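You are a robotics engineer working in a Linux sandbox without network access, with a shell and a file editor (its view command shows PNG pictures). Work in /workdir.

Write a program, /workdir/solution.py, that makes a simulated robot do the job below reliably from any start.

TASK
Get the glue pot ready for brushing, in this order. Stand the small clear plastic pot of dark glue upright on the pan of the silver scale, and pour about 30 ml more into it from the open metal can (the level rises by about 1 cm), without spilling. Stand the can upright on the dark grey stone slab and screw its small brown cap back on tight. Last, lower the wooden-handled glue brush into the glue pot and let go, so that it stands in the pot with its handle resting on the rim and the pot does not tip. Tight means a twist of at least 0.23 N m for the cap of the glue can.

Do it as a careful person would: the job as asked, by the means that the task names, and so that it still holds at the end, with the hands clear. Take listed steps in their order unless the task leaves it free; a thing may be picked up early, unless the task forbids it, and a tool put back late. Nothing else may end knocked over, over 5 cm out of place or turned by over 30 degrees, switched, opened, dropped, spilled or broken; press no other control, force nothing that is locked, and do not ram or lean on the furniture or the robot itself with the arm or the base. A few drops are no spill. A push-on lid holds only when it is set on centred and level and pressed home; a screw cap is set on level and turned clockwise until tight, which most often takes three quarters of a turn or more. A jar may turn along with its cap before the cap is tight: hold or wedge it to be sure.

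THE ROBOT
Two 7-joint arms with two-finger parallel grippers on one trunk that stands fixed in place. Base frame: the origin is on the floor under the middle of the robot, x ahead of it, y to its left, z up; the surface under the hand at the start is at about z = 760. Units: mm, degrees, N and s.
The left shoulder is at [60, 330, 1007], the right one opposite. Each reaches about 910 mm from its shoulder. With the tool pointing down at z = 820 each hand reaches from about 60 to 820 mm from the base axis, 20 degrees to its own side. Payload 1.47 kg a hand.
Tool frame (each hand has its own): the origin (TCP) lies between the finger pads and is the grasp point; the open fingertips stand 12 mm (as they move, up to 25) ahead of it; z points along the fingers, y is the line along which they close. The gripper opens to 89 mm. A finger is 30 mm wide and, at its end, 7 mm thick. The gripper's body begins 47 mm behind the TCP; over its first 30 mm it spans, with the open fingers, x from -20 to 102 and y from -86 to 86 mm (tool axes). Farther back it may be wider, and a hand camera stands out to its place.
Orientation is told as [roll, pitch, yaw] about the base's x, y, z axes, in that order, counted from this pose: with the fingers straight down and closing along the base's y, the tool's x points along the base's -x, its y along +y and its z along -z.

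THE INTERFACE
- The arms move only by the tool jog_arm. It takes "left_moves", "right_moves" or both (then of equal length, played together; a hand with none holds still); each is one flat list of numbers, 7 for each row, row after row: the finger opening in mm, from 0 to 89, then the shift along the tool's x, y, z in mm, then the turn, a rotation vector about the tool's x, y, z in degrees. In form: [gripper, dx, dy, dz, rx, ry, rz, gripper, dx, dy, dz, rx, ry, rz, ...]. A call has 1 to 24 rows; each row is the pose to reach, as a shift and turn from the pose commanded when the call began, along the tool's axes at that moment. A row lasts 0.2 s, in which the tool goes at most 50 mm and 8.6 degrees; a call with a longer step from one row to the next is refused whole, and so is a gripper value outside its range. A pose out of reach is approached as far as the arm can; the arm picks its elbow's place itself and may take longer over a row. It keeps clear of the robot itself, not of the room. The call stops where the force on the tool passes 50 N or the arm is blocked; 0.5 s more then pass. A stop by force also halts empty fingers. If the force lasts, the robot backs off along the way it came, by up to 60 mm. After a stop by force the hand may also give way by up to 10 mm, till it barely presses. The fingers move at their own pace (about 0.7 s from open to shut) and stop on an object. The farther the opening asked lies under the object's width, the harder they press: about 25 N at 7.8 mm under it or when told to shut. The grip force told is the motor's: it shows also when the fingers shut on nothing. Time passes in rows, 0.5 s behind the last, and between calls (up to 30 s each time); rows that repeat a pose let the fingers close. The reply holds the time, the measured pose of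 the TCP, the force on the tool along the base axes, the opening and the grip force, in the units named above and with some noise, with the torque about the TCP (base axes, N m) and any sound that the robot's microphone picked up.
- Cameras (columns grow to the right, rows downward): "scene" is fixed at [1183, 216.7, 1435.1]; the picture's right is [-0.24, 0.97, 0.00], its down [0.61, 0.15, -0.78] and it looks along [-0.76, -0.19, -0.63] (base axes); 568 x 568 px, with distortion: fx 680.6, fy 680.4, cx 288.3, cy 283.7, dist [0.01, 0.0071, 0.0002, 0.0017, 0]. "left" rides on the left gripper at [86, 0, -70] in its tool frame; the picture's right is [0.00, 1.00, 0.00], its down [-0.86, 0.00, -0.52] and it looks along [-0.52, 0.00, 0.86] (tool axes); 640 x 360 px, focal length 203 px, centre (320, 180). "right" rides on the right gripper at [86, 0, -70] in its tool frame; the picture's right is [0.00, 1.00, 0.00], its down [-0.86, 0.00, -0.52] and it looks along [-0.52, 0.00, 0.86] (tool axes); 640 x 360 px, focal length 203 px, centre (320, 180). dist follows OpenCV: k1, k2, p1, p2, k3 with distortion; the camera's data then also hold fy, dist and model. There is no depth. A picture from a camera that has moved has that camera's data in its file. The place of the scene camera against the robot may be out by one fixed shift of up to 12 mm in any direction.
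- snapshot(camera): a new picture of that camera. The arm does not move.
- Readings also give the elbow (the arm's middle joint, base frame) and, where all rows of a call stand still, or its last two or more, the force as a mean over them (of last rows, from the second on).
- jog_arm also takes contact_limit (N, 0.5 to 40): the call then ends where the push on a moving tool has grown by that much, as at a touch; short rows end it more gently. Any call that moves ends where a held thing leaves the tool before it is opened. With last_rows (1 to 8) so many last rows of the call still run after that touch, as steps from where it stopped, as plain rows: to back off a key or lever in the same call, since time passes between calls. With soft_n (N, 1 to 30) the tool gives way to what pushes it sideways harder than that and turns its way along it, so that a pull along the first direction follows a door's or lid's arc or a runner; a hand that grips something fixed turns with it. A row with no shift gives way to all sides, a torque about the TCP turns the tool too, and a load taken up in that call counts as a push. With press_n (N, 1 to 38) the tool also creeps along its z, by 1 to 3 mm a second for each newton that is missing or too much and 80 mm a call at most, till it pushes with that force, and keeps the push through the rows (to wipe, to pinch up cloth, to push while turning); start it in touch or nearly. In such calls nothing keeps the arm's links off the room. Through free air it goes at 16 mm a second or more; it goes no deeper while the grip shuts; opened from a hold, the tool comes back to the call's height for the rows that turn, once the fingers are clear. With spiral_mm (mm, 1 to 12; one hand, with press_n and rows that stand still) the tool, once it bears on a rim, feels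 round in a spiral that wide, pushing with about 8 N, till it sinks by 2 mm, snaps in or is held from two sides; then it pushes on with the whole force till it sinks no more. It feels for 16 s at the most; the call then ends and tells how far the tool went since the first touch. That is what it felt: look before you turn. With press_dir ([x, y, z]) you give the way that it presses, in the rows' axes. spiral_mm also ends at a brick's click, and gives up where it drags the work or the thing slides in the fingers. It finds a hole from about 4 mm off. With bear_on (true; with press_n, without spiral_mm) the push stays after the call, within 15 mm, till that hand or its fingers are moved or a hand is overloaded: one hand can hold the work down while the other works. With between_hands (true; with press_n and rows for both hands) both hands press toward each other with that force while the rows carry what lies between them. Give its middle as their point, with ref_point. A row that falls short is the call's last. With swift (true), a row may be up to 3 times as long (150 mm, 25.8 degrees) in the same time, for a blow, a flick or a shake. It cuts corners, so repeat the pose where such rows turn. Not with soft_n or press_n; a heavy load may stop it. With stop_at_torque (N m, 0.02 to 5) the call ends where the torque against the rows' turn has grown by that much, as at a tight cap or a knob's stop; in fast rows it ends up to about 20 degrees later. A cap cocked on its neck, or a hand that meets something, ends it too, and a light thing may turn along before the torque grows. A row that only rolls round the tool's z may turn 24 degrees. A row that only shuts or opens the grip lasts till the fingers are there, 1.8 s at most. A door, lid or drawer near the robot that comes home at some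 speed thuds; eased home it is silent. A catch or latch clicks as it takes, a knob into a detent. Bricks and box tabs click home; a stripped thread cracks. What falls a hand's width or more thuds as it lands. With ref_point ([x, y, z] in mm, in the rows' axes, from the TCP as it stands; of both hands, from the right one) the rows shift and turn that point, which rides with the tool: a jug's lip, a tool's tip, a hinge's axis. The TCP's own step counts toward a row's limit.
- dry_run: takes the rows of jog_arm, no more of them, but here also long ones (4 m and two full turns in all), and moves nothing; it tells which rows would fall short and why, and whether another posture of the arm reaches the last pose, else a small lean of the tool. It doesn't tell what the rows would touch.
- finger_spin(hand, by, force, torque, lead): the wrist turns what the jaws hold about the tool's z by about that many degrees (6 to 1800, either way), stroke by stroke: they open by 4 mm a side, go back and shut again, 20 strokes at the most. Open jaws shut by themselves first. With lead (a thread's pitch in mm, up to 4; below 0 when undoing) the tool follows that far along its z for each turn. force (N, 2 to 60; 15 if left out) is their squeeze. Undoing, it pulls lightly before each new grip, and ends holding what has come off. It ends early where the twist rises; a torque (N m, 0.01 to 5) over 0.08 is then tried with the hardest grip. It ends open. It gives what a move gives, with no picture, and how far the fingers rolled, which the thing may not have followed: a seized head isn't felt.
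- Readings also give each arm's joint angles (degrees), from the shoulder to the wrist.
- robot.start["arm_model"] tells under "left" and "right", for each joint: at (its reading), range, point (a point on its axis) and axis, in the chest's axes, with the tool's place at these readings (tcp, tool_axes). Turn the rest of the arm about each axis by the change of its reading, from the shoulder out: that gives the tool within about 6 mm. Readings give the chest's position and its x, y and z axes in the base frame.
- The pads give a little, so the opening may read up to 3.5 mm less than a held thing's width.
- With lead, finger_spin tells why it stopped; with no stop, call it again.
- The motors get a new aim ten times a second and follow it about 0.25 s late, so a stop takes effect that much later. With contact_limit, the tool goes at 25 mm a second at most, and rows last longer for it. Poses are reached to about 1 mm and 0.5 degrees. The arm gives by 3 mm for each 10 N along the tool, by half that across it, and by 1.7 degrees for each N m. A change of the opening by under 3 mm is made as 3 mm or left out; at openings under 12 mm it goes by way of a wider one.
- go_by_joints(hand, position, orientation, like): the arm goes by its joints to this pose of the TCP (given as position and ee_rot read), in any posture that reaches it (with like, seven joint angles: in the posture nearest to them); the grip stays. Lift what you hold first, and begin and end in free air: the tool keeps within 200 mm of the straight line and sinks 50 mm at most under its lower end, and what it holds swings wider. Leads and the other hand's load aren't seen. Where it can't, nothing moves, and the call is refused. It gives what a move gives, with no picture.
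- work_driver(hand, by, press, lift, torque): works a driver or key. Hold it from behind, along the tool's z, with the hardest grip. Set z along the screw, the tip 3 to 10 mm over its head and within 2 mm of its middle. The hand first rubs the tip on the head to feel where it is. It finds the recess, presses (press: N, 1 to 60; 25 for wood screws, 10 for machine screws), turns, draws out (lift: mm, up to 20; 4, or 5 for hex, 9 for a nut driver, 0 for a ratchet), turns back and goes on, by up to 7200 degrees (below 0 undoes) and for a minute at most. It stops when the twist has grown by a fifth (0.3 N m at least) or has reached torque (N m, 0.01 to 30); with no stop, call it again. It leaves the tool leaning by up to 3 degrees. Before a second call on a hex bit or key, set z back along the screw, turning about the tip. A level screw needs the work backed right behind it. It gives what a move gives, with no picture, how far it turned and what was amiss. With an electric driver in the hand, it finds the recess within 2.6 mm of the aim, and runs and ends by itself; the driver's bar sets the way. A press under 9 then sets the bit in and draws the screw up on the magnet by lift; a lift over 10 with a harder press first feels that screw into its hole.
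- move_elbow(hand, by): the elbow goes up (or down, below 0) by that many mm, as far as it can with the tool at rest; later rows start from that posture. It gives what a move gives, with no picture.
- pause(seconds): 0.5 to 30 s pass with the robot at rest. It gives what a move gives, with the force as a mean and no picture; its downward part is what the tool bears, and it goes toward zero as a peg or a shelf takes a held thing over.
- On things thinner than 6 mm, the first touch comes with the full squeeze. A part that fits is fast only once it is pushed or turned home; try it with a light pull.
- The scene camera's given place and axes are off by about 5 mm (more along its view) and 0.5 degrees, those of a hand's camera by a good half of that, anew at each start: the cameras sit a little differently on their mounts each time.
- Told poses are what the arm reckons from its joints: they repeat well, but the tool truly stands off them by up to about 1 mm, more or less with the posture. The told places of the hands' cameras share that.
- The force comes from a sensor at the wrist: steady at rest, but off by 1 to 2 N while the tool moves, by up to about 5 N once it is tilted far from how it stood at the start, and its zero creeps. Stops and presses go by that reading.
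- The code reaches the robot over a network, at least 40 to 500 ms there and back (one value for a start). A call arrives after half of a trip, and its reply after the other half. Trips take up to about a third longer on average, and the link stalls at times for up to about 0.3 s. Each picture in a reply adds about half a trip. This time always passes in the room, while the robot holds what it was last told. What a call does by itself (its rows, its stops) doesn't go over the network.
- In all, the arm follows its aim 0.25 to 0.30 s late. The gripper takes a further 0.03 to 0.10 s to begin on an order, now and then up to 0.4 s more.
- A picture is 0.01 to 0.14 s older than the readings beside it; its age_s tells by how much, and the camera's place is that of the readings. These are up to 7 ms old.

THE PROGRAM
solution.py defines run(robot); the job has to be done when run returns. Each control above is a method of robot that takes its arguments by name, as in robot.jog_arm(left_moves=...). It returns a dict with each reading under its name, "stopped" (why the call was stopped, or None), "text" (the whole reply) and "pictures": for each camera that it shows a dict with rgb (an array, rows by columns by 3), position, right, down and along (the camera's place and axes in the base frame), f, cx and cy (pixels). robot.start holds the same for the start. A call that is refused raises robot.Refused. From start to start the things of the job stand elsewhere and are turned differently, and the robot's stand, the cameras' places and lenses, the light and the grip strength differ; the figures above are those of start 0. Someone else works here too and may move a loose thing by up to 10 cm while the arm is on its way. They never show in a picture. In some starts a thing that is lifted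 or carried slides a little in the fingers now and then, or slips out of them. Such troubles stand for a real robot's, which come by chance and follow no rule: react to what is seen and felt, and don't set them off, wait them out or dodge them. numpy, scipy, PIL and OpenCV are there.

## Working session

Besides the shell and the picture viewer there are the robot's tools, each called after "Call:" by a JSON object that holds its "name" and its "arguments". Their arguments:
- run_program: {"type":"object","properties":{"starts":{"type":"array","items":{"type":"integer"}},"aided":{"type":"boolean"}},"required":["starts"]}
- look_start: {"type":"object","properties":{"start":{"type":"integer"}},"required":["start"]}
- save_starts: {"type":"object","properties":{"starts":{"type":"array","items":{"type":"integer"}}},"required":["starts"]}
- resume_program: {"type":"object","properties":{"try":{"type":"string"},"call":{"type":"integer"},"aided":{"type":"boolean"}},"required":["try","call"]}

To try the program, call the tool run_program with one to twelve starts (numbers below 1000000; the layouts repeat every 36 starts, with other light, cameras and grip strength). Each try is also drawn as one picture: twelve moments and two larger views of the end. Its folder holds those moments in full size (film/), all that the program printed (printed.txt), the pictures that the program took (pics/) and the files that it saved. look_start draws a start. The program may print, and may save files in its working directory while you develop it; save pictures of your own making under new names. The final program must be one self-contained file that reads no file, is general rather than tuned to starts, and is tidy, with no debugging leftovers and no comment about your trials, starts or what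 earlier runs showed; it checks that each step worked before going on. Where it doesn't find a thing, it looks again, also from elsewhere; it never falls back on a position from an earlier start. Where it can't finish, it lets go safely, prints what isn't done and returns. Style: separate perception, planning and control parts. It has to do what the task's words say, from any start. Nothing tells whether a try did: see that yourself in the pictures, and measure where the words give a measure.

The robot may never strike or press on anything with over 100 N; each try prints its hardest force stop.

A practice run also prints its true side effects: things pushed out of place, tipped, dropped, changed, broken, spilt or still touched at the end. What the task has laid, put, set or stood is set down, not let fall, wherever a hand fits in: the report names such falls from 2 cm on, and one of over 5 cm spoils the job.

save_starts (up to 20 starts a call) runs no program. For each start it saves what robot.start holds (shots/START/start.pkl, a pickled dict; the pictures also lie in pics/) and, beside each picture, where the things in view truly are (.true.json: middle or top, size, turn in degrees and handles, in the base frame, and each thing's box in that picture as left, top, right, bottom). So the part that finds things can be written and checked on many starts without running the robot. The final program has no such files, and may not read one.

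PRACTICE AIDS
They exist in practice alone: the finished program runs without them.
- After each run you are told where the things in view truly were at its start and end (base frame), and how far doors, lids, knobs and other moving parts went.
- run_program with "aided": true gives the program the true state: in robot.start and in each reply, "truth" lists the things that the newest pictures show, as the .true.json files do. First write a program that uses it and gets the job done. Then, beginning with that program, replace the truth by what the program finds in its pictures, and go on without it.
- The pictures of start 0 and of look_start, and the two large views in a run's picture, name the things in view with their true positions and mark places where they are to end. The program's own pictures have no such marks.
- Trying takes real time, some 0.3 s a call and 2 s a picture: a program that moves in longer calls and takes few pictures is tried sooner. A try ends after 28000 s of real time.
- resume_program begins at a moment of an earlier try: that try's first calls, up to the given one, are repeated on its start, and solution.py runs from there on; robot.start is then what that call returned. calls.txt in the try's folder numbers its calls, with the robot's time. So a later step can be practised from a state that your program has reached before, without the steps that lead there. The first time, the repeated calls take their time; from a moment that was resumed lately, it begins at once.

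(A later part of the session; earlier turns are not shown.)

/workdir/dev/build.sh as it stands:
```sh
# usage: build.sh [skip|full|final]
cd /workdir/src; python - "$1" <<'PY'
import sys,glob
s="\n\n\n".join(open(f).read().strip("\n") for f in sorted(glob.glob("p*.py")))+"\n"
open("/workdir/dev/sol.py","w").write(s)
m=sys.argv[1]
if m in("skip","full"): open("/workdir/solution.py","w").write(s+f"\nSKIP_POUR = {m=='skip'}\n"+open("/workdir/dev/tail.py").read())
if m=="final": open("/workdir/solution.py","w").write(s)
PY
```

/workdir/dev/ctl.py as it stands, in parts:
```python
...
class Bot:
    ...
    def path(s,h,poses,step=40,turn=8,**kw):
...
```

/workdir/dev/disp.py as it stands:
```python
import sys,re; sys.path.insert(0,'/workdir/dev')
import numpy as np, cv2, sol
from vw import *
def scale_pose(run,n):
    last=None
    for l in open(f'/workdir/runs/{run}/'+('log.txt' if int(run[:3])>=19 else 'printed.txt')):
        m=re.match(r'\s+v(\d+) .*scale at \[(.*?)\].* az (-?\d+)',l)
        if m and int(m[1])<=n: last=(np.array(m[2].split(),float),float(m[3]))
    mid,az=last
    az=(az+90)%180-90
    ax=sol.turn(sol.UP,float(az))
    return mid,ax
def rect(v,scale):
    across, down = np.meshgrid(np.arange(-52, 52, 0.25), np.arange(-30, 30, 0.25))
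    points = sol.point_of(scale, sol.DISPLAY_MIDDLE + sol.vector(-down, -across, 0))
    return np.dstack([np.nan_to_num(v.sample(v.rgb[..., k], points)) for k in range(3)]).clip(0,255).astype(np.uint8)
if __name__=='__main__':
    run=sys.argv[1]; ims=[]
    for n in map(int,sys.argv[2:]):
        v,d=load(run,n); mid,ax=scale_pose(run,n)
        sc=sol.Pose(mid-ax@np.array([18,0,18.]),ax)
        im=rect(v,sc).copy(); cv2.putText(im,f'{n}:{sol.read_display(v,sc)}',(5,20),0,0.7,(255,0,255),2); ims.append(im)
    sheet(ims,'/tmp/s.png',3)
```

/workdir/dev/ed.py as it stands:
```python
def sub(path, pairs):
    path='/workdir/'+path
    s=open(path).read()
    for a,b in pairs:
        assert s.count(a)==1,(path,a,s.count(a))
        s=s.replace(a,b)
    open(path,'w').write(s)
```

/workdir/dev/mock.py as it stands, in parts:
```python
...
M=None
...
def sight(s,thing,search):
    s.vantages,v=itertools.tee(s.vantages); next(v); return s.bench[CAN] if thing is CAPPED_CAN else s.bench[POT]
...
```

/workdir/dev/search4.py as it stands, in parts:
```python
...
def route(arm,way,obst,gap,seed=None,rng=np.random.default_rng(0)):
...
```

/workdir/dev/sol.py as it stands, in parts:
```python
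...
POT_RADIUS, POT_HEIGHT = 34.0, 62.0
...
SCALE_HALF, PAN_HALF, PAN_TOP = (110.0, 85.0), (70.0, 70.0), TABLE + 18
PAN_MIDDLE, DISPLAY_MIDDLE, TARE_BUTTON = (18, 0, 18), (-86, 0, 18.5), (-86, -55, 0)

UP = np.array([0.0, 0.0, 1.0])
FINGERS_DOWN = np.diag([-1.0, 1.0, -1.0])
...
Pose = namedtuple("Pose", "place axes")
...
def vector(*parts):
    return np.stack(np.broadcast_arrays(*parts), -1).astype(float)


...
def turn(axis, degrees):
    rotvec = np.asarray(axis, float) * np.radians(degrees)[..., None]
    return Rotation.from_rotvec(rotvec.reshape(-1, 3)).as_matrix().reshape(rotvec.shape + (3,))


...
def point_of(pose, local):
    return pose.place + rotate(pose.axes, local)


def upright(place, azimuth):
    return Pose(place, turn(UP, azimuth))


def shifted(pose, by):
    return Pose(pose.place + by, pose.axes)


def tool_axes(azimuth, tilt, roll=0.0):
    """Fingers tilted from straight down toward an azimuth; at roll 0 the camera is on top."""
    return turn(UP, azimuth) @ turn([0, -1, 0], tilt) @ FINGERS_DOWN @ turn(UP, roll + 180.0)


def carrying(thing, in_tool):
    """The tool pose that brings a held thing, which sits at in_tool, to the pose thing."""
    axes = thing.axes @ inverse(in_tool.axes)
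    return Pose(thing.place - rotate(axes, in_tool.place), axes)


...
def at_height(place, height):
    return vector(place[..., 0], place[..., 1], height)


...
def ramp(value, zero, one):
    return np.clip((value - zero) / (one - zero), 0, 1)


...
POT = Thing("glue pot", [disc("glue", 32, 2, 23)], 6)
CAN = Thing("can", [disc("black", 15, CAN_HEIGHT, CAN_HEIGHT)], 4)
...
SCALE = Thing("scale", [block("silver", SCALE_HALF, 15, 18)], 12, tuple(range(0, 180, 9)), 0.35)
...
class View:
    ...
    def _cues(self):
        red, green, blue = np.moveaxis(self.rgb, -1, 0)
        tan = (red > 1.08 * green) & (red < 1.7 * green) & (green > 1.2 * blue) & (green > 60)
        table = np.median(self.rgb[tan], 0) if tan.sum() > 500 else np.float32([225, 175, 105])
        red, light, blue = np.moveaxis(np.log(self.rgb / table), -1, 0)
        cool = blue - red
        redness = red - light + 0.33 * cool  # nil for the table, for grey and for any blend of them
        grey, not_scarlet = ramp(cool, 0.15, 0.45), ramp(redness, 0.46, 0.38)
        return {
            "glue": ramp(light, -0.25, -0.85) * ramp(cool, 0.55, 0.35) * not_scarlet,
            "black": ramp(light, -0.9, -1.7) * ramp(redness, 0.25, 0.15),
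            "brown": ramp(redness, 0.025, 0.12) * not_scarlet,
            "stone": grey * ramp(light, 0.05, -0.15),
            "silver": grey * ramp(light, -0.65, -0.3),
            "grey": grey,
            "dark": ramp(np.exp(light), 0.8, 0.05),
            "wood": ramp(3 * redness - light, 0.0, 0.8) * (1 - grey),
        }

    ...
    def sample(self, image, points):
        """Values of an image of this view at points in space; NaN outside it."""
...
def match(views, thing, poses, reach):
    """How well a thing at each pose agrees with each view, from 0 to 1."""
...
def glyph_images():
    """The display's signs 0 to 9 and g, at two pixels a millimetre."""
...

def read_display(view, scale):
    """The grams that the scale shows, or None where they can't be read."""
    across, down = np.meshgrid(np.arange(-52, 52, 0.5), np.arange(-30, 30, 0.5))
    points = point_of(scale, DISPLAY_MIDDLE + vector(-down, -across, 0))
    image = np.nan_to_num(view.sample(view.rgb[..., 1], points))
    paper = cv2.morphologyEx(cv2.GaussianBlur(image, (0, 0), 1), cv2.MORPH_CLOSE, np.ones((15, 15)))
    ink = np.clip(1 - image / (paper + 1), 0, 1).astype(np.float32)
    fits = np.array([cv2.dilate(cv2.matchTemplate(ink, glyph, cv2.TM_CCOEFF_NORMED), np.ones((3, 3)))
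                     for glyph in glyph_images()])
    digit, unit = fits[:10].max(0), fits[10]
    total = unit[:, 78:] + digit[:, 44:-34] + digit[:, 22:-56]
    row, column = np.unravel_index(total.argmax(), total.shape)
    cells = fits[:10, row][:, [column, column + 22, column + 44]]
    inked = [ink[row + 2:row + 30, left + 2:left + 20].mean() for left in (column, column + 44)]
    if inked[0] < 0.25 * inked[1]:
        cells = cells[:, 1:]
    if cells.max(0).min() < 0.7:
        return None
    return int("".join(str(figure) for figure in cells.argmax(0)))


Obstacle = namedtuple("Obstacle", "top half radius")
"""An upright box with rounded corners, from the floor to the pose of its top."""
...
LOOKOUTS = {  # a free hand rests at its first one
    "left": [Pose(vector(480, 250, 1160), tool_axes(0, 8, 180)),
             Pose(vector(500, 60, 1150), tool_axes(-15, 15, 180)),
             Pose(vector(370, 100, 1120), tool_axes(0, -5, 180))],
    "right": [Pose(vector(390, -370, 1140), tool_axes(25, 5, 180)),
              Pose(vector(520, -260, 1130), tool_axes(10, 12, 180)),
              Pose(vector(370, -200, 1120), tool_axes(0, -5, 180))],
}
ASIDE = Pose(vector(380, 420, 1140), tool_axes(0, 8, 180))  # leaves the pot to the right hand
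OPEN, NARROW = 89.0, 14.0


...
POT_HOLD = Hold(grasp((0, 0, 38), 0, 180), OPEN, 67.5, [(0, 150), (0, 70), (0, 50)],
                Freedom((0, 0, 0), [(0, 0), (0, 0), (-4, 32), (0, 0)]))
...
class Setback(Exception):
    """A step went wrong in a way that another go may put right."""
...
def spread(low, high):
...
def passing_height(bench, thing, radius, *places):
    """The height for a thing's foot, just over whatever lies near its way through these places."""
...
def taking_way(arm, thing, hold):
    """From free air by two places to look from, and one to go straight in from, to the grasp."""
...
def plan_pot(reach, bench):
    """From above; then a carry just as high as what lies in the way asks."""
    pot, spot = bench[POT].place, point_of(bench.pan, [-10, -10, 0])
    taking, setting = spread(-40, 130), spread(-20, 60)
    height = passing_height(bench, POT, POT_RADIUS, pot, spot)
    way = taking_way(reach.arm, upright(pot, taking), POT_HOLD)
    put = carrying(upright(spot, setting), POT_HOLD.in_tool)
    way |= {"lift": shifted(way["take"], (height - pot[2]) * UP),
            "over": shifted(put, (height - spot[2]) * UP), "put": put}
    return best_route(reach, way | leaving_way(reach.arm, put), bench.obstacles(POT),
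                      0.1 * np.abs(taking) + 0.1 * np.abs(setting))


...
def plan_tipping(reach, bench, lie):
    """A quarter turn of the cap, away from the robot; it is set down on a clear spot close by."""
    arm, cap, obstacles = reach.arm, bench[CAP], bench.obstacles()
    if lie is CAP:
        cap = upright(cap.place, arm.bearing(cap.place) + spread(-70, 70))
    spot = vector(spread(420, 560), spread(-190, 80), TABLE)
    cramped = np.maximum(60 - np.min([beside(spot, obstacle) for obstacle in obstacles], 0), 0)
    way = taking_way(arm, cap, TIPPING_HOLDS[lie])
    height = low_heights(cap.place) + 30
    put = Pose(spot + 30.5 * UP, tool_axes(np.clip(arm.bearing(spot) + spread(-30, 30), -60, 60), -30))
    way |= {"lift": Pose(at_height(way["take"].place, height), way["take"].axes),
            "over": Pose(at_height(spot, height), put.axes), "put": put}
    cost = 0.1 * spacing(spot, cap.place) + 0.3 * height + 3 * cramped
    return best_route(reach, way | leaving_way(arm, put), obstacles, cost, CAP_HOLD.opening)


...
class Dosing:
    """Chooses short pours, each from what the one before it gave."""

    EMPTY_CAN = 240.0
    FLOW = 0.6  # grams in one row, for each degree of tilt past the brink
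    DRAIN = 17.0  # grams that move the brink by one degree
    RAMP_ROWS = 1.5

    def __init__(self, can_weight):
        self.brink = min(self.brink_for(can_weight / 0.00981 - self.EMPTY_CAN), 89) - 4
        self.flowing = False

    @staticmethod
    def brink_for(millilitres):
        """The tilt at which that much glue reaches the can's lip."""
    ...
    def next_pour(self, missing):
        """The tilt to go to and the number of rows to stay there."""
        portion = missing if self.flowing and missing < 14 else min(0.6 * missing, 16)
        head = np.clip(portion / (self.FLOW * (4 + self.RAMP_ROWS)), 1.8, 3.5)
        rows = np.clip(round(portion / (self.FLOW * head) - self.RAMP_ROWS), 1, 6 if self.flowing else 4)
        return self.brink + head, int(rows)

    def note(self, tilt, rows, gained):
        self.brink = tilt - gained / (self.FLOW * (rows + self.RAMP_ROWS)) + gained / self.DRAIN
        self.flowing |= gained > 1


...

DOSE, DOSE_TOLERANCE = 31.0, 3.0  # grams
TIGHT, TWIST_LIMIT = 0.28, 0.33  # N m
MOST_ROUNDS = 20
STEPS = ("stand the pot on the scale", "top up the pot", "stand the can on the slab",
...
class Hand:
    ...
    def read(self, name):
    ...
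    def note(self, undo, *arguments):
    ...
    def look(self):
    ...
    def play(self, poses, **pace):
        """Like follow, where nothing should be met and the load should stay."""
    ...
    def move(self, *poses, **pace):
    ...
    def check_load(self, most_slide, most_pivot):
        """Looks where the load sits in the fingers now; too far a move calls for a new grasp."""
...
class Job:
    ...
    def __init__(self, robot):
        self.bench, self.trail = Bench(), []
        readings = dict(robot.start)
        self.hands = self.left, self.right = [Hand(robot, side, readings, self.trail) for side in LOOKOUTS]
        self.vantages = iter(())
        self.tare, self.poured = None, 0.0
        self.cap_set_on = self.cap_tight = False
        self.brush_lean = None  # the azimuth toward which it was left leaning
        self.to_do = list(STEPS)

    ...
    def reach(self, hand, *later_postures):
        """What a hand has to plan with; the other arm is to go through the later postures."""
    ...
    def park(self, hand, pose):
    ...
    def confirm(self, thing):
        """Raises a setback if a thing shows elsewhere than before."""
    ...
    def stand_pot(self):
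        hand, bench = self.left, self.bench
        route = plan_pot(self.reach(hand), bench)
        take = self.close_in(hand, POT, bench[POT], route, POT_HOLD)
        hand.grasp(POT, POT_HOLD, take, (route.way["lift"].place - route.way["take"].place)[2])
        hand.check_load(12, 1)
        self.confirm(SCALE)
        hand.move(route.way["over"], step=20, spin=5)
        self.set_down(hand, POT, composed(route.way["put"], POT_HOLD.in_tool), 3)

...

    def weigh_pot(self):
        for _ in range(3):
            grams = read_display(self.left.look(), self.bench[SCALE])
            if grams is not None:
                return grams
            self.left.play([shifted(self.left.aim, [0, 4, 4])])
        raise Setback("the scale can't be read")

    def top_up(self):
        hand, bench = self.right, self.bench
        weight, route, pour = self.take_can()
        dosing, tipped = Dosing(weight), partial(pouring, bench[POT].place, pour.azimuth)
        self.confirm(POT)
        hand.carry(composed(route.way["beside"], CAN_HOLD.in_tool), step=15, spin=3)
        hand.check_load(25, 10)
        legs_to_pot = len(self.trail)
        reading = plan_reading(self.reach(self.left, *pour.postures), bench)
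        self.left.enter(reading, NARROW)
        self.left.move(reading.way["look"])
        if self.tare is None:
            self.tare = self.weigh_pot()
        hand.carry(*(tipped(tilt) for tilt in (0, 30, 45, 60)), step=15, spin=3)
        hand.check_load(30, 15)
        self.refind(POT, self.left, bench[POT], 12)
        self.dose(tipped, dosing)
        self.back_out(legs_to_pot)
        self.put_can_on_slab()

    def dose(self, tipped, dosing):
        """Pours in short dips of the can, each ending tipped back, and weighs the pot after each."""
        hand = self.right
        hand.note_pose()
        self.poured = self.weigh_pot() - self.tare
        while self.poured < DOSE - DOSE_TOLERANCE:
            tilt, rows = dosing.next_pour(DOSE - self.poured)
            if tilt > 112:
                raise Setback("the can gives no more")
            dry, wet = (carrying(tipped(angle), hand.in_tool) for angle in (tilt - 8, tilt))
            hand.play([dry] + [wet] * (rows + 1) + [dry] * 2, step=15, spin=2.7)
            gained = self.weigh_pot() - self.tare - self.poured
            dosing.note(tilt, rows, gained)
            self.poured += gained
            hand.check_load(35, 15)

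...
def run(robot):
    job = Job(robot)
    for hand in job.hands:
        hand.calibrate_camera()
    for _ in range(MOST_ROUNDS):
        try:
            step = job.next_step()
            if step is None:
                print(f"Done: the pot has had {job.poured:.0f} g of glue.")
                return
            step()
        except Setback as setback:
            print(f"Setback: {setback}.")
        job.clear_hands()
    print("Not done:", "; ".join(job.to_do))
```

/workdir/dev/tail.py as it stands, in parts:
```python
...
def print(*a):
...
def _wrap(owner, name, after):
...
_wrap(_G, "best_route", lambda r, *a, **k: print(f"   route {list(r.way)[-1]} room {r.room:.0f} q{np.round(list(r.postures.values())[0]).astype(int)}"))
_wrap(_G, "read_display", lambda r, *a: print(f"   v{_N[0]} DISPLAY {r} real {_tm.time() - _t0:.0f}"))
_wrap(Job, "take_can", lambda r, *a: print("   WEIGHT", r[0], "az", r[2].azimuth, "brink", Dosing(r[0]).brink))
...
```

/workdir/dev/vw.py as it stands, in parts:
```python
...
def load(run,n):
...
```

```bash
cd /workdir; cp -r src src_v019; cat > /tmp/e1.py <<'EOF'
import sys; sys.path.insert(0,'/workdir/dev')
from ed import sub
sub('/workdir/src/p0_head.py',[
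("PAN_MIDDLE, DISPLAY_MIDDLE, TARE_BUTTON = (18, 0, 18), (-86, 0, 18.5), (-86, -55, 0)\n",
 "PAN_MIDDLE, DISPLAY_MIDDLE, TARE_BUTTON = (18, 0, 18), (-86, 0, 18.5), (-86, -55, 0)\nGLUE_DENSITY = 1.2  # g/ml\n")])
sub('/workdir/src/p1_perception.py',[
('''            "black": ramp(light, -0.9, -1.7) * ramp(redness, 0.25, 0.15),
''','''            "black": ramp(light, -0.9, -1.7) * ramp(redness - ramp(light, -1.7, -5), 0.25, 0.15),
'''),
('''    total = unit[:, 78:] + digit[:, 44:-34] + digit[:, 22:-56]
    row, column = np.unravel_index(total.argmax(), total.shape)
    cells = fits[:10, row][:, [column, column + 22, column + 44]]
    inked = [ink[row + 2:row + 30, left + 2:left + 20].mean() for left in (column, column + 44)]
    if inked[0] < 0.25 * inked[1]:
        cells = cells[:, 1:]
    if cells.max(0).min() < 0.7:
        return None
    return int("".join(str(figure) for figure in cells.argmax(0)))
''','''    total = unit[:, 100:] + digit[:, 66:-34] + digit[:, 44:-56].clip(0.6)
    row, first = np.unravel_index(total.argmax(), total.shape)
    last = ink[row + 2:row + 30, first + 68:first + 86]
    faint, text = 0.25 * last.mean(), ""
    for column in range(first + 66, first - 1, -22):
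        cell = ink[row + 2:row + 30, column + 2:column + 20]
        if len(text) == 3 or cell[:10].mean() < faint:
            minus = cell[15:20, 9:].mean() > 3 * faint
            return int("-" * int(minus) + text) if text else None
        if min(digit[row, column], unit[row, first + 100]) < 0.7:
            return None
        text = str(fits[:10, row, column].argmax()) + text
'''),
])
sub('/workdir/src/p2_planning.py',[
('''             Pose(vector(500, 60, 1150), tool_axes(-15, 15, 180)),
''','''             Pose(vector(600, 140, 1150), tool_axes(-20, 28, 180)),
             Pose(vector(500, 60, 1150), tool_axes(-15, 15, 180)),
'''),
('''              Pose(vector(520, -260, 1130), tool_axes(10, 12, 180)),
''','''              Pose(vector(610, -180, 1150), tool_axes(30, 28, 180)),
              Pose(vector(520, -260, 1130), tool_axes(10, 12, 180)),
'''),
('''    """From above; then a carry just as high as what lies in the way asks."""
    pot, spot = bench[POT].place, point_of(bench.pan, [-10, -10, 0])
    taking, setting = spread(-40, 130), spread(-20, 60)
    height = passing_height(bench, POT, POT_RADIUS, pot, spot)
    way = taking_way(reach.arm, upright(pot, taking), POT_HOLD)
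    put = carrying(upright(spot, setting), POT_HOLD.in_tool)
    way |= {"lift": shifted(way["take"], (height - pot[2]) * UP),
            "over": shifted(put, (height - spot[2]) * UP), "put": put}
''','''    """From above; then a low carry, onto the scale by a gate that leads past the tare button."""
    pot, spot = bench[POT].place, point_of(bench.pan, [-10, -10, 0])
    gate = min(point_of(bench[SCALE], SCALE_GATES), key=partial(spacing, pot))
    taking, setting = spread(-40, 130), spread(-20, 60)
    height = passing_height(bench, POT, POT_RADIUS, pot, gate, spot)
    way = taking_way(reach.arm, upright(pot, taking), POT_HOLD)
    put = carrying(upright(spot, setting), POT_HOLD.in_tool)
    way |= {"lift": shifted(way["take"], (height - pot[2]) * UP),
            "gate": carrying(upright(at_height(gate, height), setting), POT_HOLD.in_tool),
            "over": shifted(put, (height - spot[2]) * UP), "put": put}
'''),
('''OPEN, NARROW = 89.0, 14.0
''','''SCALE_GATES = [(-150, 2, 0), (-25, -125, 0)]  # where the pot still just clears the scale's edge
OPEN, NARROW = 89.0, 14.0
'''),
("put = Pose(spot + 30.5 * UP,","put = Pose(spot + 28.5 * UP,"),
("    EMPTY_CAN = 240.0\n","    EMPTY_CAN = 200.0\n"),
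("    DRAIN = 17.0 ","    DRAIN = 19.0 "),
('''        self.brink = min(self.brink_for(can_weight / 0.00981 - self.EMPTY_CAN), 89) - 4
''','''        millilitres = (can_weight / 0.00981 - self.EMPTY_CAN) / GLUE_DENSITY
        self.brink = min(self.brink_for(millilitres), 89) - 4
'''),
])
sub('/workdir/src/p3_control.py',[
("DOSE, DOSE_TOLERANCE = 31.0, 3.0  # grams","DOSE, DOSE_TOLERANCE = 30.5, 2.5  # ml"),
("MOST_ROUNDS = 20","MOST_ROUNDS = 30"),
("self.tare, self.poured = None, 0.0","self.grams_shown, self.poured = None, 0.0"),
('''        hand.check_load(12, 1)
        self.confirm(SCALE)
''','''        hand.move(route.way["gate"], step=20, spin=5)
        self.confirm(SCALE)
        hand.check_load(12, 1)
'''),
('''    def weigh_pot(self):
        for _ in range(3):
            grams = read_display(self.left.look(), self.bench[SCALE])
            if grams is not None:
                return grams
            self.left.play([shifted(self.left.aim, [0, 4, 4])])
        raise Setback("the scale can't be read")
''','''    def read_scale(self):
        """The grams on the display, once two pictures in a row agree on them."""
        grams = None
        for _ in range(6):
            before, grams = grams, read_display(self.left.look(), self.bench[SCALE])
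            if grams is None:
                self.left.play([shifted(self.left.aim, [0, 4, 4])])
            elif grams == before:
                return grams
        raise Setback("the scale can't be read")

    def weigh_pot(self):
        """Books and tells the millilitres that the pot has gained since it was last weighed."""
        before, self.grams_shown = self.grams_shown, self.read_scale()
        gained = 0 if before is None else max(self.grams_shown - before, 0) / GLUE_DENSITY
        self.poured += gained
        return gained
'''),
('''        if self.tare is None:
            self.tare = self.weigh_pot()
''','''        self.weigh_pot()
'''),
('''        self.poured = self.weigh_pot() - self.tare
        while''','''        self.weigh_pot()
        while'''),
('''            gained = self.weigh_pot() - self.tare - self.poured
            dosing.note(tilt, rows, gained)
            self.poured += gained
''','''            dosing.note(tilt, rows, self.weigh_pot())
'''),
("{job.poured:.0f} g of glue","{job.poured:.0f} ml of glue"),
])
sub('/workdir/src/p2_planning.py',[
("    FLOW = 0.6  # grams in one row, for each degree of tilt past the brink","    FLOW = 0.5  # ml in one row, for each degree of tilt past the brink"),
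("    DRAIN = 19.0  # grams that move the brink by one degree","    DRAIN = 16.0  # ml that move the brink by one degree"),
("missing < 14 else min(0.6 * missing, 16)","missing < 12 else min(0.6 * missing, 13)"),
("self.flowing |= gained > 1","self.flowing |= gained > 1"),
])
EOF
python3 /tmp/e1.py; sh dev/build.sh full; cat > dev/dt.py <<'EOF'
import sys,re,glob,os; sys.path.insert(0,'/workdir/dev')
import sol, numpy as np, cv2
from sol import *
from vw import *
from disp import scale_pose
for r in sorted(sum((glob.glob(f'/workdir/runs/{a}*') for a in sys.argv[1:]),[])):
    f=r+'/log.txt' if os.path.exists(r+'/log.txt') else r+'/printed.txt'
    run=os.path.basename(r); out=[]
    for m in (re.match(r'\s+v(\d+) DISPLAY (\S+)',l) for l in open(f)):
        if not m: continue
        n=int(m[1]); v,d=load(run,n)
        pan=np.array(d['truth']['glue scale pan_top']['top'],float)
        res=[]
        for k in range(5):
            rng=np.random.default_rng(k); ax=turn(UP,rng.uniform(-2,2)*(k>0))
            sc=Pose(pan-ax@np.array([18,0,18.])+(k>0)*np.r_[rng.uniform(-6,6,2),0],ax)
            res.append(read_display(v,sc))
        out.append(f'{m[2]}' if all(str(x)==m[2] for x in res) else f'{m[2]}:{res}')
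    print(run,*out)
EOF
python3 dev/dt.py 016 017 019
```

```text
016_start1 106 106 107 119 132 136
016_start15 106 106 107 117 130 136
017_start2 106 106 107 117 130 136
017_start3 106 106 107 120 129 138
017_start4 106 106 109 125 139
017_start5 106 106 106 118 129 136
017_start6 106 106 110 127 139
017_start7 106 106 106 106 106 114 130 135
019_start10 106 106 106 107 119 129 137
019_start11 106 106 106 108 121 133 137
019_start8 106 106 106 108 123 133 136
019_start9 28 28 28 28 18 37 58Traceback (most recent call last):
  File "/tmp/e1.py", line 3, in <module>
    sub('/workdir/src/p0_head.py',[
    ~~~^^^^^^^^^^^^^^^^^^^^^^^^^^^^
    ("PAN_MIDDLE, DISPLAY_MIDDLE, TARE_BUTTON = (18, 0, 18), (-86, 0, 18.5), (-86, -55, 0)\n",
    ^^^^^^^^^^^^^^^^^^^^^^^^^^^^^^^^^^^^^^^^^^^^^^^^^^^^^^^^^^^^^^^^^^^^^^^^^^^^^^^^^^^^^^^^^^
     "PAN_MIDDLE, DISPLAY_MIDDLE, TARE_BUTTON = (18, 0, 18), (-86, 0, 18.5), (-86, -55, 0)\nGLUE_DENSITY = 1.2  # g/ml\n")])
     ^^^^^^^^^^^^^^^^^^^^^^^^^^^^^^^^^^^^^^^^^^^^^^^^^^^^^^^^^^^^^^^^^^^^^^^^^^^^^^^^^^^^^^^^^^^^^^^^^^^^^^^^^^^^^^^^^^^^^^^
  File "/workdir/dev/ed.py", line 3, in sub
    s=open(path).read()
      ~~~~^^^^^^
FileNotFoundError: [Errno 2] No such file or directory: '/workdir//workdir/src/p0_head.py'
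```

```bash
cd /workdir; cat dev/ed.py; sed -i "s#'/workdir/src/#'src/#" /tmp/e1.py; python3 /tmp/e1.py; sh dev/build.sh full; python3 dev/dt.py 016 017 019
```

```text
def sub(path, pairs):
    path='/workdir/'+path
    s=open(path).read()
    for a,b in pairs:
        assert s.count(a)==1,(path,a,s.count(a))
        s=s.replace(a,b)
    open(path,'w').write(s)
016_start1 106 106 107 119 132 136
016_start15 106 106 107 117 130 136
017_start2 106 106 107 117 130 136
017_start3 106 106 107 120 129 138
017_start4 106 106 109 125 139
017_start5 106 106 106 118 129 136
017_start6 106 106 110 127 139
017_start7 106 106 106 106 106 114 130 135
019_start10 106 106 106 107 119 129 137
019_start11 106 106 106 108 121 133 137
019_start8 106 106 106 108 123 133 136
019_start9 28:[-28, -28, 28, 28, 28] 28:[-28, -28, 28, 28, 28] 28:[-28, -28, 28, 28, 28] 28:[-28, -28, 28, 28, 28] 18:[-18, -18, -18, 18, 18] 37 58
```

```bash
cd /workdir; cat > /tmp/m.py <<'EOF'
import sys; sys.path.insert(0,'/workdir/dev')
import sol, numpy as np, cv2
from sol import *
from vw import *
np.set_printoptions(linewidth=250)
def cellof(view,scale):
    across, down = np.meshgrid(np.arange(-52, 52, 0.5), np.arange(-30, 30, 0.5))
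    points = point_of(scale, DISPLAY_MIDDLE + vector(-down, -across, 0))
    image = np.nan_to_num(view.sample(view.rgb[..., 1], points))
    paper = cv2.morphologyEx(cv2.GaussianBlur(image, (0, 0), 1), cv2.MORPH_CLOSE, np.ones((15, 15)))
    ink = np.clip(1 - image / (paper + 1), 0, 1).astype(np.float32)
    fits = np.array([cv2.dilate(cv2.matchTemplate(ink, glyph, cv2.TM_CCOEFF_NORMED), np.ones((3, 3))) for glyph in glyph_images()])
    digit, unit = fits[:10].max(0), fits[10]
    total = unit[:, 100:] + digit[:, 66:-34] + digit[:, 44:-56].clip(0.6)
    row, first = np.unravel_index(total.argmax(), total.shape)
    print(row,first,ink[row + 2:row + 30, first + 68:first + 86].mean())
    return ink[row:row+34,first+22:first+66]
for n,yaw in ((84,0),(84,-1.5)):
    v,d=load('019_start9',n); pan=np.array(d['truth']['glue scale pan_top']['top'],float); ax=turn(UP,float(yaw))
    c=cellof(v,Pose(pan-ax@np.array([18,0,18.]),ax))
    for i,r in enumerate(c): print(f'{i:2d}',''.join(' .:-=+*#%@'[int(x*10)] for x in r))
EOF
python3 /tmp/m.py
```

```text
42 22 0.5053214
 0                            .:-:.            
 1                         .:=+*+=--=-.        
 2                        :=*######**+=-:      
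 3                       :=*#%%%%######*=:.    
 4                      :=#%%%%##**##%##*=:    
 5                      -*%%%%#*=-:=*%%%#+-    
 6                     .+#%%%#=:   :=*#%%#=.  .
 7                    .-*#%##+.     :=#%%#=:  .
 8                    .:+***+-      .=#%%#+-  :
 9                     :=--::.       =#%%#+-  .
10                     ..   .       .+#%%#+:  .
11                                  :*#%%#+.   
12                                 :=#%%%*=    
13                                .=*%%%%*:    
14                               .=*#%%%*-.    
15                              :=#%%%%#=.     
16       .   .::.   .          :+*%%%%#+:      
17      .:-==++=--=-:        .:+#%%%%*=:       
18      :=*####*##*+:       .-+#%%%%*=:        
19      :=#%%%%####+:      .-+#%%%#+-.        :
20      :=*#######*+:.    .-*#%%%#+:          :
21      .-=**+==+*+=.     -*#%%%#+:           :
22       .:-:...:-:.     -+#%%#*=:            :
23                      :+#%%##=.             -
24                     .=*%%%#+:              -
25                    .-*#%%#*-..:-:. .:-:.   :
26                    .=*%%%#*+++++===+*+=-:...
27                    :+#%%%%%############*=:  
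28                    :+#%%####%%%###%%%##*=:  
29                    :=*##****##**+*##***+=:  
30                    .:=+=-:-=+=-::=++-::=-.  
31                     .:.   .:.    :.    ..   
32                                             
33                                             
41 28 0.4797617
 0                                             
 1                                             
 2                           .---.....         
 3                        .-=***+==+=::.       
 4                       :+*######*#*++-.      
 5                      :=*#%%%%###%%#*+-.     
 6                     :=#%%%%#**+*#%%%#+-    .
 7                     -*%%%%#+-:.-+#%%%*=    :
 8                    .=#%%%#=.   .-+#%%#+:  .-
 9                   .:+#%##+.     .=#%%%+-. .=
10                   .:+**+=-.     .-#%%%*-. .-
11                    .--::::       -#%%%*-  .-
12                     .   .        =#%%#*:   :
13                                 :*#%%#+.   .
14                                :=#%%%#=.    
15                                =*%%%%+-     
16                              .=*%%%%*-.     
17                             :=*%%%%#=.      
18           ...   .          .=*%%%%#=:       
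19      ..:-===-----         :+#%%%%*=:       .
20     .:=**#*****+-        :+#%%%%*=:       .-
21     .-+#%%%%##%*=       :+#%%%#+-.        .-
22     .-*#%%###%#*=.     :+#%%%#*-.         .=
23     .:=****+++*+-.    :+##%%#+-.           =
24      .:==-:.:--:.    .=*%%##=:             =
25       ..    ..      .=*#%%#+:             .=
26                     :+#%%#*-   ..    ..   .-
27                    .=*%%##=-:--=:::-==-:. .:
28                    :+#%%##******++*****+-. .
29                   .-+#%%%%####%%####%%#*=.  
30                   .-+#%####%%%###%%###**-.  
31                   .:=*#**++****+=***+===-.  
32                    .:+=-:::+=-. .=-:. .::   
33                     ..    ..     .          
```

```bash
cd /workdir; cat > /tmp/e1.py <<'EOF'
import sys; sys.path.insert(0,'/workdir/dev')
from ed import sub
s=open('/workdir/src/p1_perception.py').read()
a=s.index('def read_display'); b=s.index('Obstacle = namedtuple')
s=s[:a]+'''def display_ink(view, scale):
    """The display as from straight above, two pixels a millimetre: how much darker than its ground."""
    across, down = np.meshgrid(np.arange(-60, 52, 0.5), np.arange(-30, 30, 0.5))
    points = point_of(scale, DISPLAY_MIDDLE + vector(-down, -across, 0))
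    image = np.nan_to_num(view.sample(view.rgb[..., 1], points))
    ground = cv2.morphologyEx(cv2.GaussianBlur(image, (0, 0), 1), cv2.MORPH_CLOSE, np.ones((15, 15)))
    return np.clip(1 - image / (ground + 1), 0, 1).astype(np.float32)


def read_grams(ink):
    """The number before the unit, read from right to left, or None where it can't be read."""
    fits = np.array([cv2.dilate(cv2.matchTemplate(ink, glyph, cv2.TM_CCOEFF_NORMED), np.ones((3, 3)))
                     for glyph in glyph_images()])
    digit, unit = fits[:10].max(0), fits[10]
    total = unit[:, 100:] + digit[:, 66:-34] + digit[:, 44:-56].clip(0.6)
    row, first = np.unravel_index(total.argmax(), total.shape)
    faint, figures = ink[row + 8:row + 30, first + 102:first + 120].mean() / 4, ""
    for column in range(first + 66, first - 1, -22):
        cell = ink[row:row + 30, column:column + 20]
        if len(figures) == 3 or cell[2:12, 2:].mean() < faint:
            sign = -1 if cell[16:25, 8:18].mean(1).max() > 2.5 * faint else 1
            return sign * int(figures) if figures else None
        if min(digit[row, column], unit[row, first + 100]) < 0.7:
            break
        figures = str(fits[:10, row, column].argmax()) + figures
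    return None


'''+s[b:]
open('/workdir/src/p1_perception.py','w').write(s)
sub('src/p3_control.py',[("read_display(self.left.look(), self.bench[SCALE])","read_grams(display_ink(self.left.look(), self.bench[SCALE]))")])
sub('dev/tail.py',[('_wrap(_G, "read_display"','_wrap(_G, "read_grams"')])
sub('dev/dt.py',[('read_display(v,sc)','read_grams(display_ink(v,sc))')])
EOF
python3 /tmp/e1.py; grep -n "read_display" dev/*.py | grep -v sol.py; sh dev/build.sh full; python3 dev/dt.py 016 017 019; cat > /tmp/m.py <<'EOF'
import sys; sys.path.insert(0,'/workdir/dev')
import sol, numpy as np, cv2
from sol import *
from vw import *
for run,n in (('019_start9',84),('019_start9',99),('019_start9',102),('019_start9',105),('019_start8',57),('019_start8',72),('019_start10',63),('019_start11',72)):
    v,d=load(run,n); pan=np.array(d['truth']['glue scale pan_top']['top'],float)
    ink=display_ink(v,Pose(pan-np.array([18,0,18.]),np.eye(3)))
    fits = np.array([cv2.dilate(cv2.matchTemplate(ink, glyph, cv2.TM_CCOEFF_NORMED), np.ones((3, 3))) for glyph in glyph_images()])
    digit, unit = fits[:10].max(0), fits[10]
    total = unit[:, 100:] + digit[:, 66:-34] + digit[:, 44:-56].clip(0.6)
    row, first = np.unravel_index(total.argmax(), total.shape)
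    one=ink.copy(); one[row-2:row+36,first+10:first+67]=0; one=np.roll(one,-22,1)
    neg=ink.copy(); neg[:,first+45:first+67]=ink[:,first+23:first+45]; neg[row-2:row+36,first+10:first+45]=0
    print(run,n,read_grams(ink),read_grams(one),read_grams(neg),first,digit[row,first+66].round(2),unit[row,first+100].round(2))
EOF
python3 /tmp/m.py
```

```text
dev/disp.py:22:        im=rect(v,sc).copy(); cv2.putText(im,f'{n}:{sol.read_display(v,sc)}',(5,20),0,0.7,(255,0,255),2); ims.append(im)
dev/tp7.py:27:        v,T=load(f'{run}/r_{i}','right',o); sc=standing([*truths(s)['scale'][0][:2],0],TABLE); out.append(read_display(v,sc))
016_start1 106 106 107 119 132 136
016_start15 106 106 107 117 130 136
017_start2 106 106 107 117 130 136
017_start3 106 106 107 120 129 138
017_start4 106 106 109 125 139
017_start5 106 106 106 118 129 136
017_start6 106 106 110 127 139
017_start7 106 106 106 106 106 114 130 135
019_start10 106 106 106 107 119 129 137
019_start11 106 106 106 108 121 133 137
019_start8 106 106 106 108 123 133 136
019_start9 28:[-28, -28, -28, -28, -28] 28:[-28, -28, -28, -28, -28] 28:[-28, -28, -28, -28, -28] 28:[-28, -28, -28, -28, -28] 18:[-18, -18, -18, -18, -18] 37 58
019_start9 84 -28 8 -8 38 0.93 0.88
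019_start9 99 -18 8 -8 38 0.92 0.83
019_start9 102 37 7 7 31 0.97 0.85
019_start9 105 58 8 8 31 0.93 0.85
019_start8 57 106 6 16 48 0.95 0.95
019_start8 72 123 3 13 48 0.97 0.94
019_start10 63 107 7 17 47 0.96 0.94
019_start11 72 121 1 11 47 0.97 0.97
```

```bash
cd /workdir; cat dev/mockall.sh; sed -n 1,80p dev/mock.py; nproc
```

```text
cd /workdir; OMP_NUM_THREADS=1 python dev/mock.py "range(0,36,2)" > /tmp/m0.txt 2>&1 &
OMP_NUM_THREADS=1 python dev/mock.py "range(1,36,2)" > /tmp/m1.txt 2>&1; wait; cat /tmp/m0.txt /tmp/m1.txt | grep -v "^Done"
"""Kinematic stand-in for the simulator: checks planning and clearances on all layouts."""
import sys,pickle,json,glob,time; sys.path.insert(0,'/workdir/dev')
import numpy as np; np.set_printoptions(precision=0,suppress=True,linewidth=220)
import sol; from sol import *
def truth(s):
    T={}
    for f in sorted(glob.glob(f'/workdir/shots/{s}/pics/*.true.json')):
        t=json.load(open(f)); t=t if isinstance(t,list) else t['things']
        for x in t: T[x['name']+('_top' if 'top' in x else '')]=x
    c=lambda k: np.array(T[k].get('centre') or T[k]['top'],float)[:2]
    P=lambda xy,yaw=0: upright(vector(*xy,TABLE),yaw)
    return {POT:P(c('glue pot')),CAN:P(c('refill can of glue')),CAP:P(c('cap of the glue can')),SLAB:P(c('granite slab_top'),T['granite slab_top']['yaw']),
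            SCALE:P(c('glue scale pan_top')-[18,0]),BRUSH:P(c('glue brush')-[54,0])}
class Mock:
    class Refused(Exception): pass
    def __init__(s,n):
        s.start=pickle.load(open(f'/workdir/shots/{n}/start.pkl','rb')); s.W=truth(n); s.log={}; s.tag='start'; s.t=0; s.strokes=0
        s.H={h:Hand(None,h,dict(s.start),[]) for h in('left','right')}
        s.q={h:np.array(s.start[h+'_joint angles']) for h in s.H}; s.gap={h:89. for h in s.H}; s.width={h:0 for h in s.H}
        s.cmd={h:s.pose(h) for h in s.H}
    def pose(s,h): t=s.H[h].arm.forward(s.q[h][None])[0]; return Pose(t.place[0],t.axes[0])
    def check(s,h):
        (a,ra),(b,rb)=(s.H[k].arm.balls(s.q[k][None],s.gap[k]) for k in('left','right'))
        d=(np.linalg.norm(a[0][:,None]-b[0],axis=-1)-ra[:,None]-rb).min()
        c,r=(a,ra) if h=='left' else (b,rb); arm=s.H[h].arm
        tab=(c[0,:,2]-r-TABLE)[r>=20].min(); mg=np.minimum(s.q[h]-arm.low,arm.high-s.q[h]).min()
        if d<8: print('  CLOSE',s.tag,sys._getframe(1).f_code.co_name,h,round(d),s.pose(h).place,s.q[h])
        e=s.log.setdefault(s.tag,[999,999,999]); e[:]=np.minimum(e,[d,tab,mg])
    def reply(s,stopped=None):
        o={'stopped':stopped}
        for h in s.H:
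            p=s.pose(h); o|={h+'_position':p.place,h+'_ee_rot':Rotation.from_matrix(p.axes@FINGERS_DOWN).as_euler('xyz',degrees=True),h+'_finger_gap':s.gap[h],h+'_joint angles':s.q[h],h+'_mean force':[0,0,-4.25*(s.gap[h]<86)],h+'_ft_torque':[0,0,(0.3 if h=='right' else -0.3)*(s.strokes==6)]}
        return o
    def pause(s,seconds): s.t+=seconds; return s.reply()
    def go_by_joints(s,hand,position,orientation,like):
        g=Pose(np.array(position),Rotation.from_euler('xyz',orientation,degrees=True).as_matrix()@FINGERS_DOWN); q0=s.q[hand]
        q1=s.H[hand].arm.solve(g,np.array([like]),10)[0][0]
        for f in np.linspace(0,1,20): s.q[hand]=q0+f*(q1-q0); s.check(hand)
        s.cmd[hand]=g; s.t+=1+np.abs(q1-q0).max()/30; return s.reply()
    def jog_arm(s,left_moves=None,right_moves=None,**opt):
        h='left' if left_moves else 'right'; rows=np.reshape(left_moves or right_moves,(-1,7)); c=s.cmd[h]
        st=np.diff(np.vstack([np.zeros(7),rows]),axis=0); assert len(rows)<=24 and np.linalg.norm(st[:,1:4],axis=1).max()<=50
        for r in rows:
            s.cmd[h]=composed(c,Pose(r[1:4],Rotation.from_rotvec(r[4:],degrees=True).as_matrix()))
            s.gap[h]=max(r[0],s.width[h]); s.q[h]=s.H[h].arm.solve(s.cmd[h],s.q[h][None],6)[0][0]; s.check(h)
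        s.strokes+='stop_at_torque' in opt; s.t+=0.2*len(rows)+0.8
        return s.reply()
M=None
Hand.look=lambda s:None; Hand.calibrate_camera=lambda s:None; Hand.check_load=lambda s,*a:None; Job.confirm=lambda s,t:None
Job.refind=lambda s,thing,hand,known,tol:known
def _lower(s,pose,force,depth=10): s.play([carrying(pose,s.in_tool)],step=4); return 0.
Hand.lower_onto=_lower
_shut=Hand.shut_on
def shut(s,thing,hold,pose): M.width[s.side]=hold.width; _shut(s,thing,hold,pose)
Hand.shut_on=shut
_grip=Hand.grip
def grip(s,o):
    if o>0 and M.strokes in(0,6): M.width[s.side]=0
    _grip(s,o)
Hand.grip=grip
def sight(s,thing,search):
    s.vantages,v=itertools.tee(s.vantages); next(v); return s.bench[CAN] if thing is CAPPED_CAN else s.bench[POT]
Job.sight=sight
def find(s,thing): s.sight(thing,None) if s.bench.get(POT) else None; s.bench.setdefault(thing,M.W[thing])
Job.find=find
_G=[106]
def weigh(s): _G[0]+=6; return _G[0]
Job.weigh_pot=weigh
def dose(s,tipped,dosing):
    s.right.note_pose()
    for t in (80,95,108,100): s.right.play([carrying(tipped(t),s.right.in_tool)],step=15,spin=2.7)
    s.poured=DOSE
Job.dose=dose
sol.find_near=lambda views,thing,place,w: Sighting(upright(place,0),1.*(thing is CAP)); sol.shows_hollow=lambda *a:False
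_ns=Job.next_step
def ns(s):
    r=_ns(s); M.tag=r.__name__ if r else 'end'; return r
Job.next_step=ns
_br=sol.best_route; rooms=[]
def br(*a,**k): r=_br(*a,**k); rooms.append((sys._getframe(1).f_code.co_name[5:],r.room)); return r
2
```

```bash
cd /workdir; python3 - <<'EOF'
import sys; sys.path.insert(0,'/workdir/dev')
from ed import sub
sub('dev/mock.py',[("s.vantages,v=itertools.tee(s.vantages); next(v); return",
"s.vantages,v=itertools.tee(s.vantages); next(v)\n    if thing is CAN and M.tag=='top_up':\n        list(v); [s.park(h,LOOKOUTS[h.side][0]) for h in s.hands]\n    return"),
("s.sight(thing,None) if s.bench.get(POT)","s.sight(thing,None) if s.bench.get(POT)")])
EOF
sed -n 80,100p dev/mock.py; time sh dev/mockall.sh | cut -c1-260
```

```text
    r=_ns(s); M.tag=r.__name__ if r else 'end'; return r
Job.next_step=ns
_br=sol.best_route; rooms=[]
def br(*a,**k): r=_br(*a,**k); rooms.append((sys._getframe(1).f_code.co_name[5:],r.room)); return r
sol.best_route=br
_pc=sol.plan_can
def pc(*a): r=_pc(*a); rooms.append(('az',r[1].azimuth)); return r
sol.plan_can=pc
if __name__=='__main__':
  warnings.simplefilter('ignore')
  for n in eval(sys.argv[1]):
    M=Mock(n); rooms.clear(); t0=time.time(); run(M)
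    print(n,f't{M.t:.0f}',' '.join(f'{k[-5:]}{np.array(v)}' for k,v in M.log.items() if k not in('start','end')),'|',' '.join(f'{k} {r:.0f}' for k,r in rooms if k!='rest' or r<30),f'{time.time()-t0:.0f}s',flush=True)
0 t296 d_pot[397.  83.  25.] op_up[57. 43. 22.] p_can[22. 35. 23.] brush[116.  71.  25.] | pot 49 can 40 az 23 reading 49 setting 50 inspection 48 cap 16 brace 19 capping 7 brush 44 dip 50 17s
2 t296 d_pot[358.  83.  25.] op_up[58. 43. 23.] p_can[21. 35. 13.] brush[120.  71.  25.] | pot 49 can 39 az 23 reading 50 setting 50 inspection 48 cap 19 brace 25 capping 11 brush 45 dip 50 17s
4 t294 d_pot[370.  83.  25.] op_up[56. 43. 22.] p_can[22. 35. 19.] brush[199.  71.  25.] | pot 49 can 40 az 28 reading 50 setting 50 inspection 48 cap 18 brace 25 capping 9 brush 44 dip 49 17s
6 t287 d_pot[285.  83.  25.] op_up[58. 43. 20.] p_can[22. 35. 25.] brush[133.  72.  25.] | pot 48 can 39 az 25 reading 49 setting 50 inspection 47 cap 17 brace 19 capping 5 brush 47 dip 50 14s
8 t288 d_pot[351.  83.  25.] op_up[56. 43. 23.] p_can[24. 35. 25.] brush[279.  71.  25.] | pot 48 can 32 az 21 reading 50 setting 50 inspection 42 cap 19 brace 42 capping 15 brush 46 dip 50 19s
10 t302 d_pot[255.  83.  25.] op_up[56. 43. 23.] p_can[23. 35. 19.] brush[198.  71.  24.] | pot 46 can 28 az 14 reading 49 setting 50 inspection 48 cap 21 brace 38 capping 16 brush 44 dip 46 17s
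12 t301 d_pot[252.  83.  23.] op_up[57. 43. 14.] p_can[22. 35. 25.] brush[95. 71. 25.] | pot 46 can 28 az 18 reading 49 setting 50 inspection 48 cap 18 brace 26 capping 4 brush 45 dip 50 17s
14 t296 d_pot[295.  83.  25.] op_up[58. 43. 18.] p_can[24. 35. 25.] brush[199.  71.  25.] | pot 45 can 33 az 22 reading 50 setting 50 inspection 48 cap 22 brace 42 capping 15 brush 44 dip 45 21s
16 t285 d_pot[364.  83.  25.] op_up[72. 43. 21.] p_can[23. 35. 24.] brush[183.  71.  25.] | pot 49 can 35 az 15 reading 49 setting 50 inspection 46 cap 18 brace 25 capping 13 brush 46 dip 50 24s
18 t292 d_pot[328.  83.  24.] op_up[59. 43. 19.] p_can[23. 35. 14.] brush[113.  71.  25.] | pot 41 can 38 az 31 reading 49 setting 50 inspection 48 cap 21 brace 24 capping 14 brush 46 dip 47 20s
20 t289 d_pot[220.  83.  25.] op_up[57. 43. 19.] p_can[23. 35. 21.] brush[191.  71.  25.] | pot 49 can 37 az 15 reading 49 setting 50 inspection 46 cap 18 brace 33 capping 12 brush 47 dip 50 17s
22 t291 d_pot[279.  83.  25.] op_up[58. 43. 23.] p_can[22. 35. 17.] brush[207.  71.  25.] | pot 48 can 40 az 14 reading 49 setting 50 inspection 46 cap 21 brace 21 capping 5 brush 47 dip 50 18s
24 t286 d_pot[335.  83.  25.] op_up[57. 43. 20.] p_can[22. 35. 25.] brush[229.  52.  25.] | pot 49 can 40 az 19 reading 49 setting 47 inspection 48 cap 15 brace 27 capping 5 brush 47 dip 50 19s
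26 t301 d_pot[315.  83.  25.] op_up[60. 43. 16.] p_can[25. 35. 25.] brush[262.  71.  25.] | pot 48 can 33 az 20 reading 49 setting 50 inspection 46 cap 20 brace 39 capping 19 brush 45 dip 49 15s
28 t298 d_pot[253.  83.  25.] op_up[60. 43. 19.] p_can[22. 35. 20.] brush[157.  71.  25.] | pot 48 can 38 az 25 reading 49 setting 49 inspection 48 cap 18 brace 39 capping 11 brush 45 dip 50 17s
30 t286 d_pot[364.  83.  25.] op_up[56. 43. 23.] p_can[22. 35. 25.] brush[249.  71.  25.] | pot 49 can 33 az 16 reading 50 setting 50 inspection 48 cap 20 brace 24 capping 7 brush 47 dip 50 20s
32 t299 d_pot[329.  83.  25.] op_up[57. 43. 23.] p_can[22. 35. 19.] brush[232.  71.  25.] | pot 49 can 34 az 16 reading 49 setting 50 inspection 47 cap 20 brace 38 capping 12 brush 45 dip 50 18s
34 t298 d_pot[167.  83.  25.] op_up[62. 43. 22.] p_can[22. 35. 23.] brush[223.  71.  25.] | pot 45 can 42 az 13 reading 50 setting 50 inspection 48 cap 22 brace 40 capping 13 brush 45 dip 47 17s
1 t289 d_pot[348.  83.  25.] op_up[57. 43. 20.] p_can[24. 35. 22.] brush[165.  72.  25.] | pot 49 can 34 az 18 reading 50 setting 46 inspection 48 cap 20 brace 42 capping 19 brush 47 dip 50 20s
3 t285 d_pot[401.  83.  25.] op_up[58. 43. 21.] p_can[22. 35. 25.] brush[273.  55.  25.] | pot 49 can 40 az 18 reading 49 setting 50 inspection 43 cap 19 brace 25 capping 6 brush 47 dip 50 14s
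5 t284 d_pot[404.  83.  25.] op_up[57. 43. 18.] p_can[22. 35. 25.] brush[275.  72.  25.] | pot 49 can 35 az 26 reading 50 setting 44 inspection 47 cap 18 brace 25 capping 6 brush 47 dip 50 17s
7 t287 d_pot[316.  83.  25.] op_up[58. 43. 21.] p_can[22. 35. 24.] brush[169.  71.  25.] | pot 48 can 38 az 23 reading 49 setting 50 inspection 41 cap 17 brace 25 capping 4 brush 47 dip 50 17s
9 t289 d_pot[305.  83.  25.] op_up[57. 43. 16.] p_can[19. 35. 25.] brush[312.  71.  25.] | pot 49 can 32 az 18 reading 49 setting 50 inspection 47 cap 19 brace 42 capping 15 brush 46 dip 50 18s
11 t296 d_pot[178.  83.  25.] op_up[56. 43. 17.] p_can[25. 35. 19.] brush[190.  71.  25.] | pot 46 can 34 az 25 reading 49 setting 50 inspection 48 cap 21 brace 37 capping 19 brush 39 dip 40 17s
13 t298 d_pot[256.  83.  25.] op_up[57. 43. 23.] p_can[ 9. 35. 18.] brush[250.  71.  25.] | pot 48 can 36 az 11 reading 50 setting 50 inspection 27 cap 19 brace 33 capping 12 brush 44 dip 50 21s
15 t285 d_pot[383.  83.  25.] op_up[57. 43. 22.] p_can[22. 35. 22.] brush[255.  71.  25.] | pot 49 can 42 az 13 reading 50 setting 50 inspection 48 cap 21 brace 34 capping 12 brush 2 dip 50 21s
17 t291 d_pot[384.  83.  25.] op_up[56. 43. 23.] p_can[21. 35. 20.] brush[201.  71.  25.] | pot 49 can 34 az 20 reading 49 setting 50 inspection 46 cap 19 brace 24 capping 10 brush 47 dip 50 19s
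19 t295 d_pot[265.  83.  25.] op_up[59. 43. 23.] p_can[19. 35. 19.] brush[174.  71.  25.] | pot 49 can 38 az 18 reading 49 setting 41 inspection 48 cap 19 brace 30 capping 12 brush 44 dip 50 19s
21 t298 d_pot[315.  83.  25.] op_up[57. 43. 23.] p_can[21. 35. 18.] brush[167.  71.  25.] | pot 48 can 35 az 16 reading 49 setting 50 inspection 48 cap 18 brace 35 capping 7 brush 45 dip 50 20s
23 t289 d_pot[305.  83.  23.] op_up[57. 43. 23.] p_can[24. 35. 25.] brush[215.  71.  25.] | pot 46 can 39 az 8 reading 50 setting 50 inspection 37 cap 19 brace 42 capping 15 brush 46 dip 50 19s
25 t297 d_pot[287.  83.  25.] op_up[57. 43. 23.] p_can[23. 35. 17.] brush[225.  71.  25.] | pot 48 can 42 az 17 reading 49 setting 50 inspection 47 cap 21 brace 30 capping 13 brush 45 dip 50 16s
27 t290 d_pot[235.  83.  25.] op_up[60. 43. 18.] p_can[23. 35. 25.] brush[207.  71.  25.] | pot 47 can 34 az 6 reading 49 setting 50 inspection 47 cap 20 brace 26 capping 8 brush 47 dip 50 15s
29 t297 d_pot[254.  83.  25.] op_up[60. 43. 23.] p_can[22. 35. 20.] brush[161.  71.  25.] | pot 49 can 42 az 17 reading 49 setting 50 inspection 48 cap 18 brace 40 capping 11 brush 45 dip 50 15s
31 t287 d_pot[362.  83.  25.] op_up[56. 43. 23.] p_can[23. 35. 22.] brush[246.  71.  25.] | pot 49 can 34 az 16 reading 50 setting 50 inspection 48 cap 20 brace 21 capping 16 brush 46 dip 50 19s
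33 t290 d_pot[351.  83.  25.] op_up[57. 43. 19.] p_can[22. 35. 21.] brush[219.  52.  25.] | pot 49 can 38 az 17 reading 49 setting 50 inspection 42 cap 21 brace 41 capping 12 brush 46 dip 50 15s
35 t281 d_pot[376.  83.  25.] op_up[110.  43.  21.] p_can[23. 35. 24.] brush[113.  72.  25.] | pot 49 can 41 az 23 reading 50 setting 50 inspection 47 cap 16 brace 25 capping 9 brush 47 dip 50 14s
real	5m24.955s
user	10m22.114s
sys	0m12.400s
```

```bash
cd /workdir; sh dev/build.sh full; grep -n "SKIP_POUR =" solution.py; grep -c "" solution.py; ls runs | tail -3; grep -n "def read_grams\|SCALE_GATES =\|^DOSE" solution.py
```

```text
1546:SKIP_POUR = False
1612
019_start11
019_start8
019_start9
438:def read_grams(ink):
527:SCALE_GATES = [(-150, 2, 0), (-25, -125, 0)]  # where the pot still just clears the scale's edge
969:DOSE, DOSE_TOLERANCE = 30.5, 2.5  # ml
```

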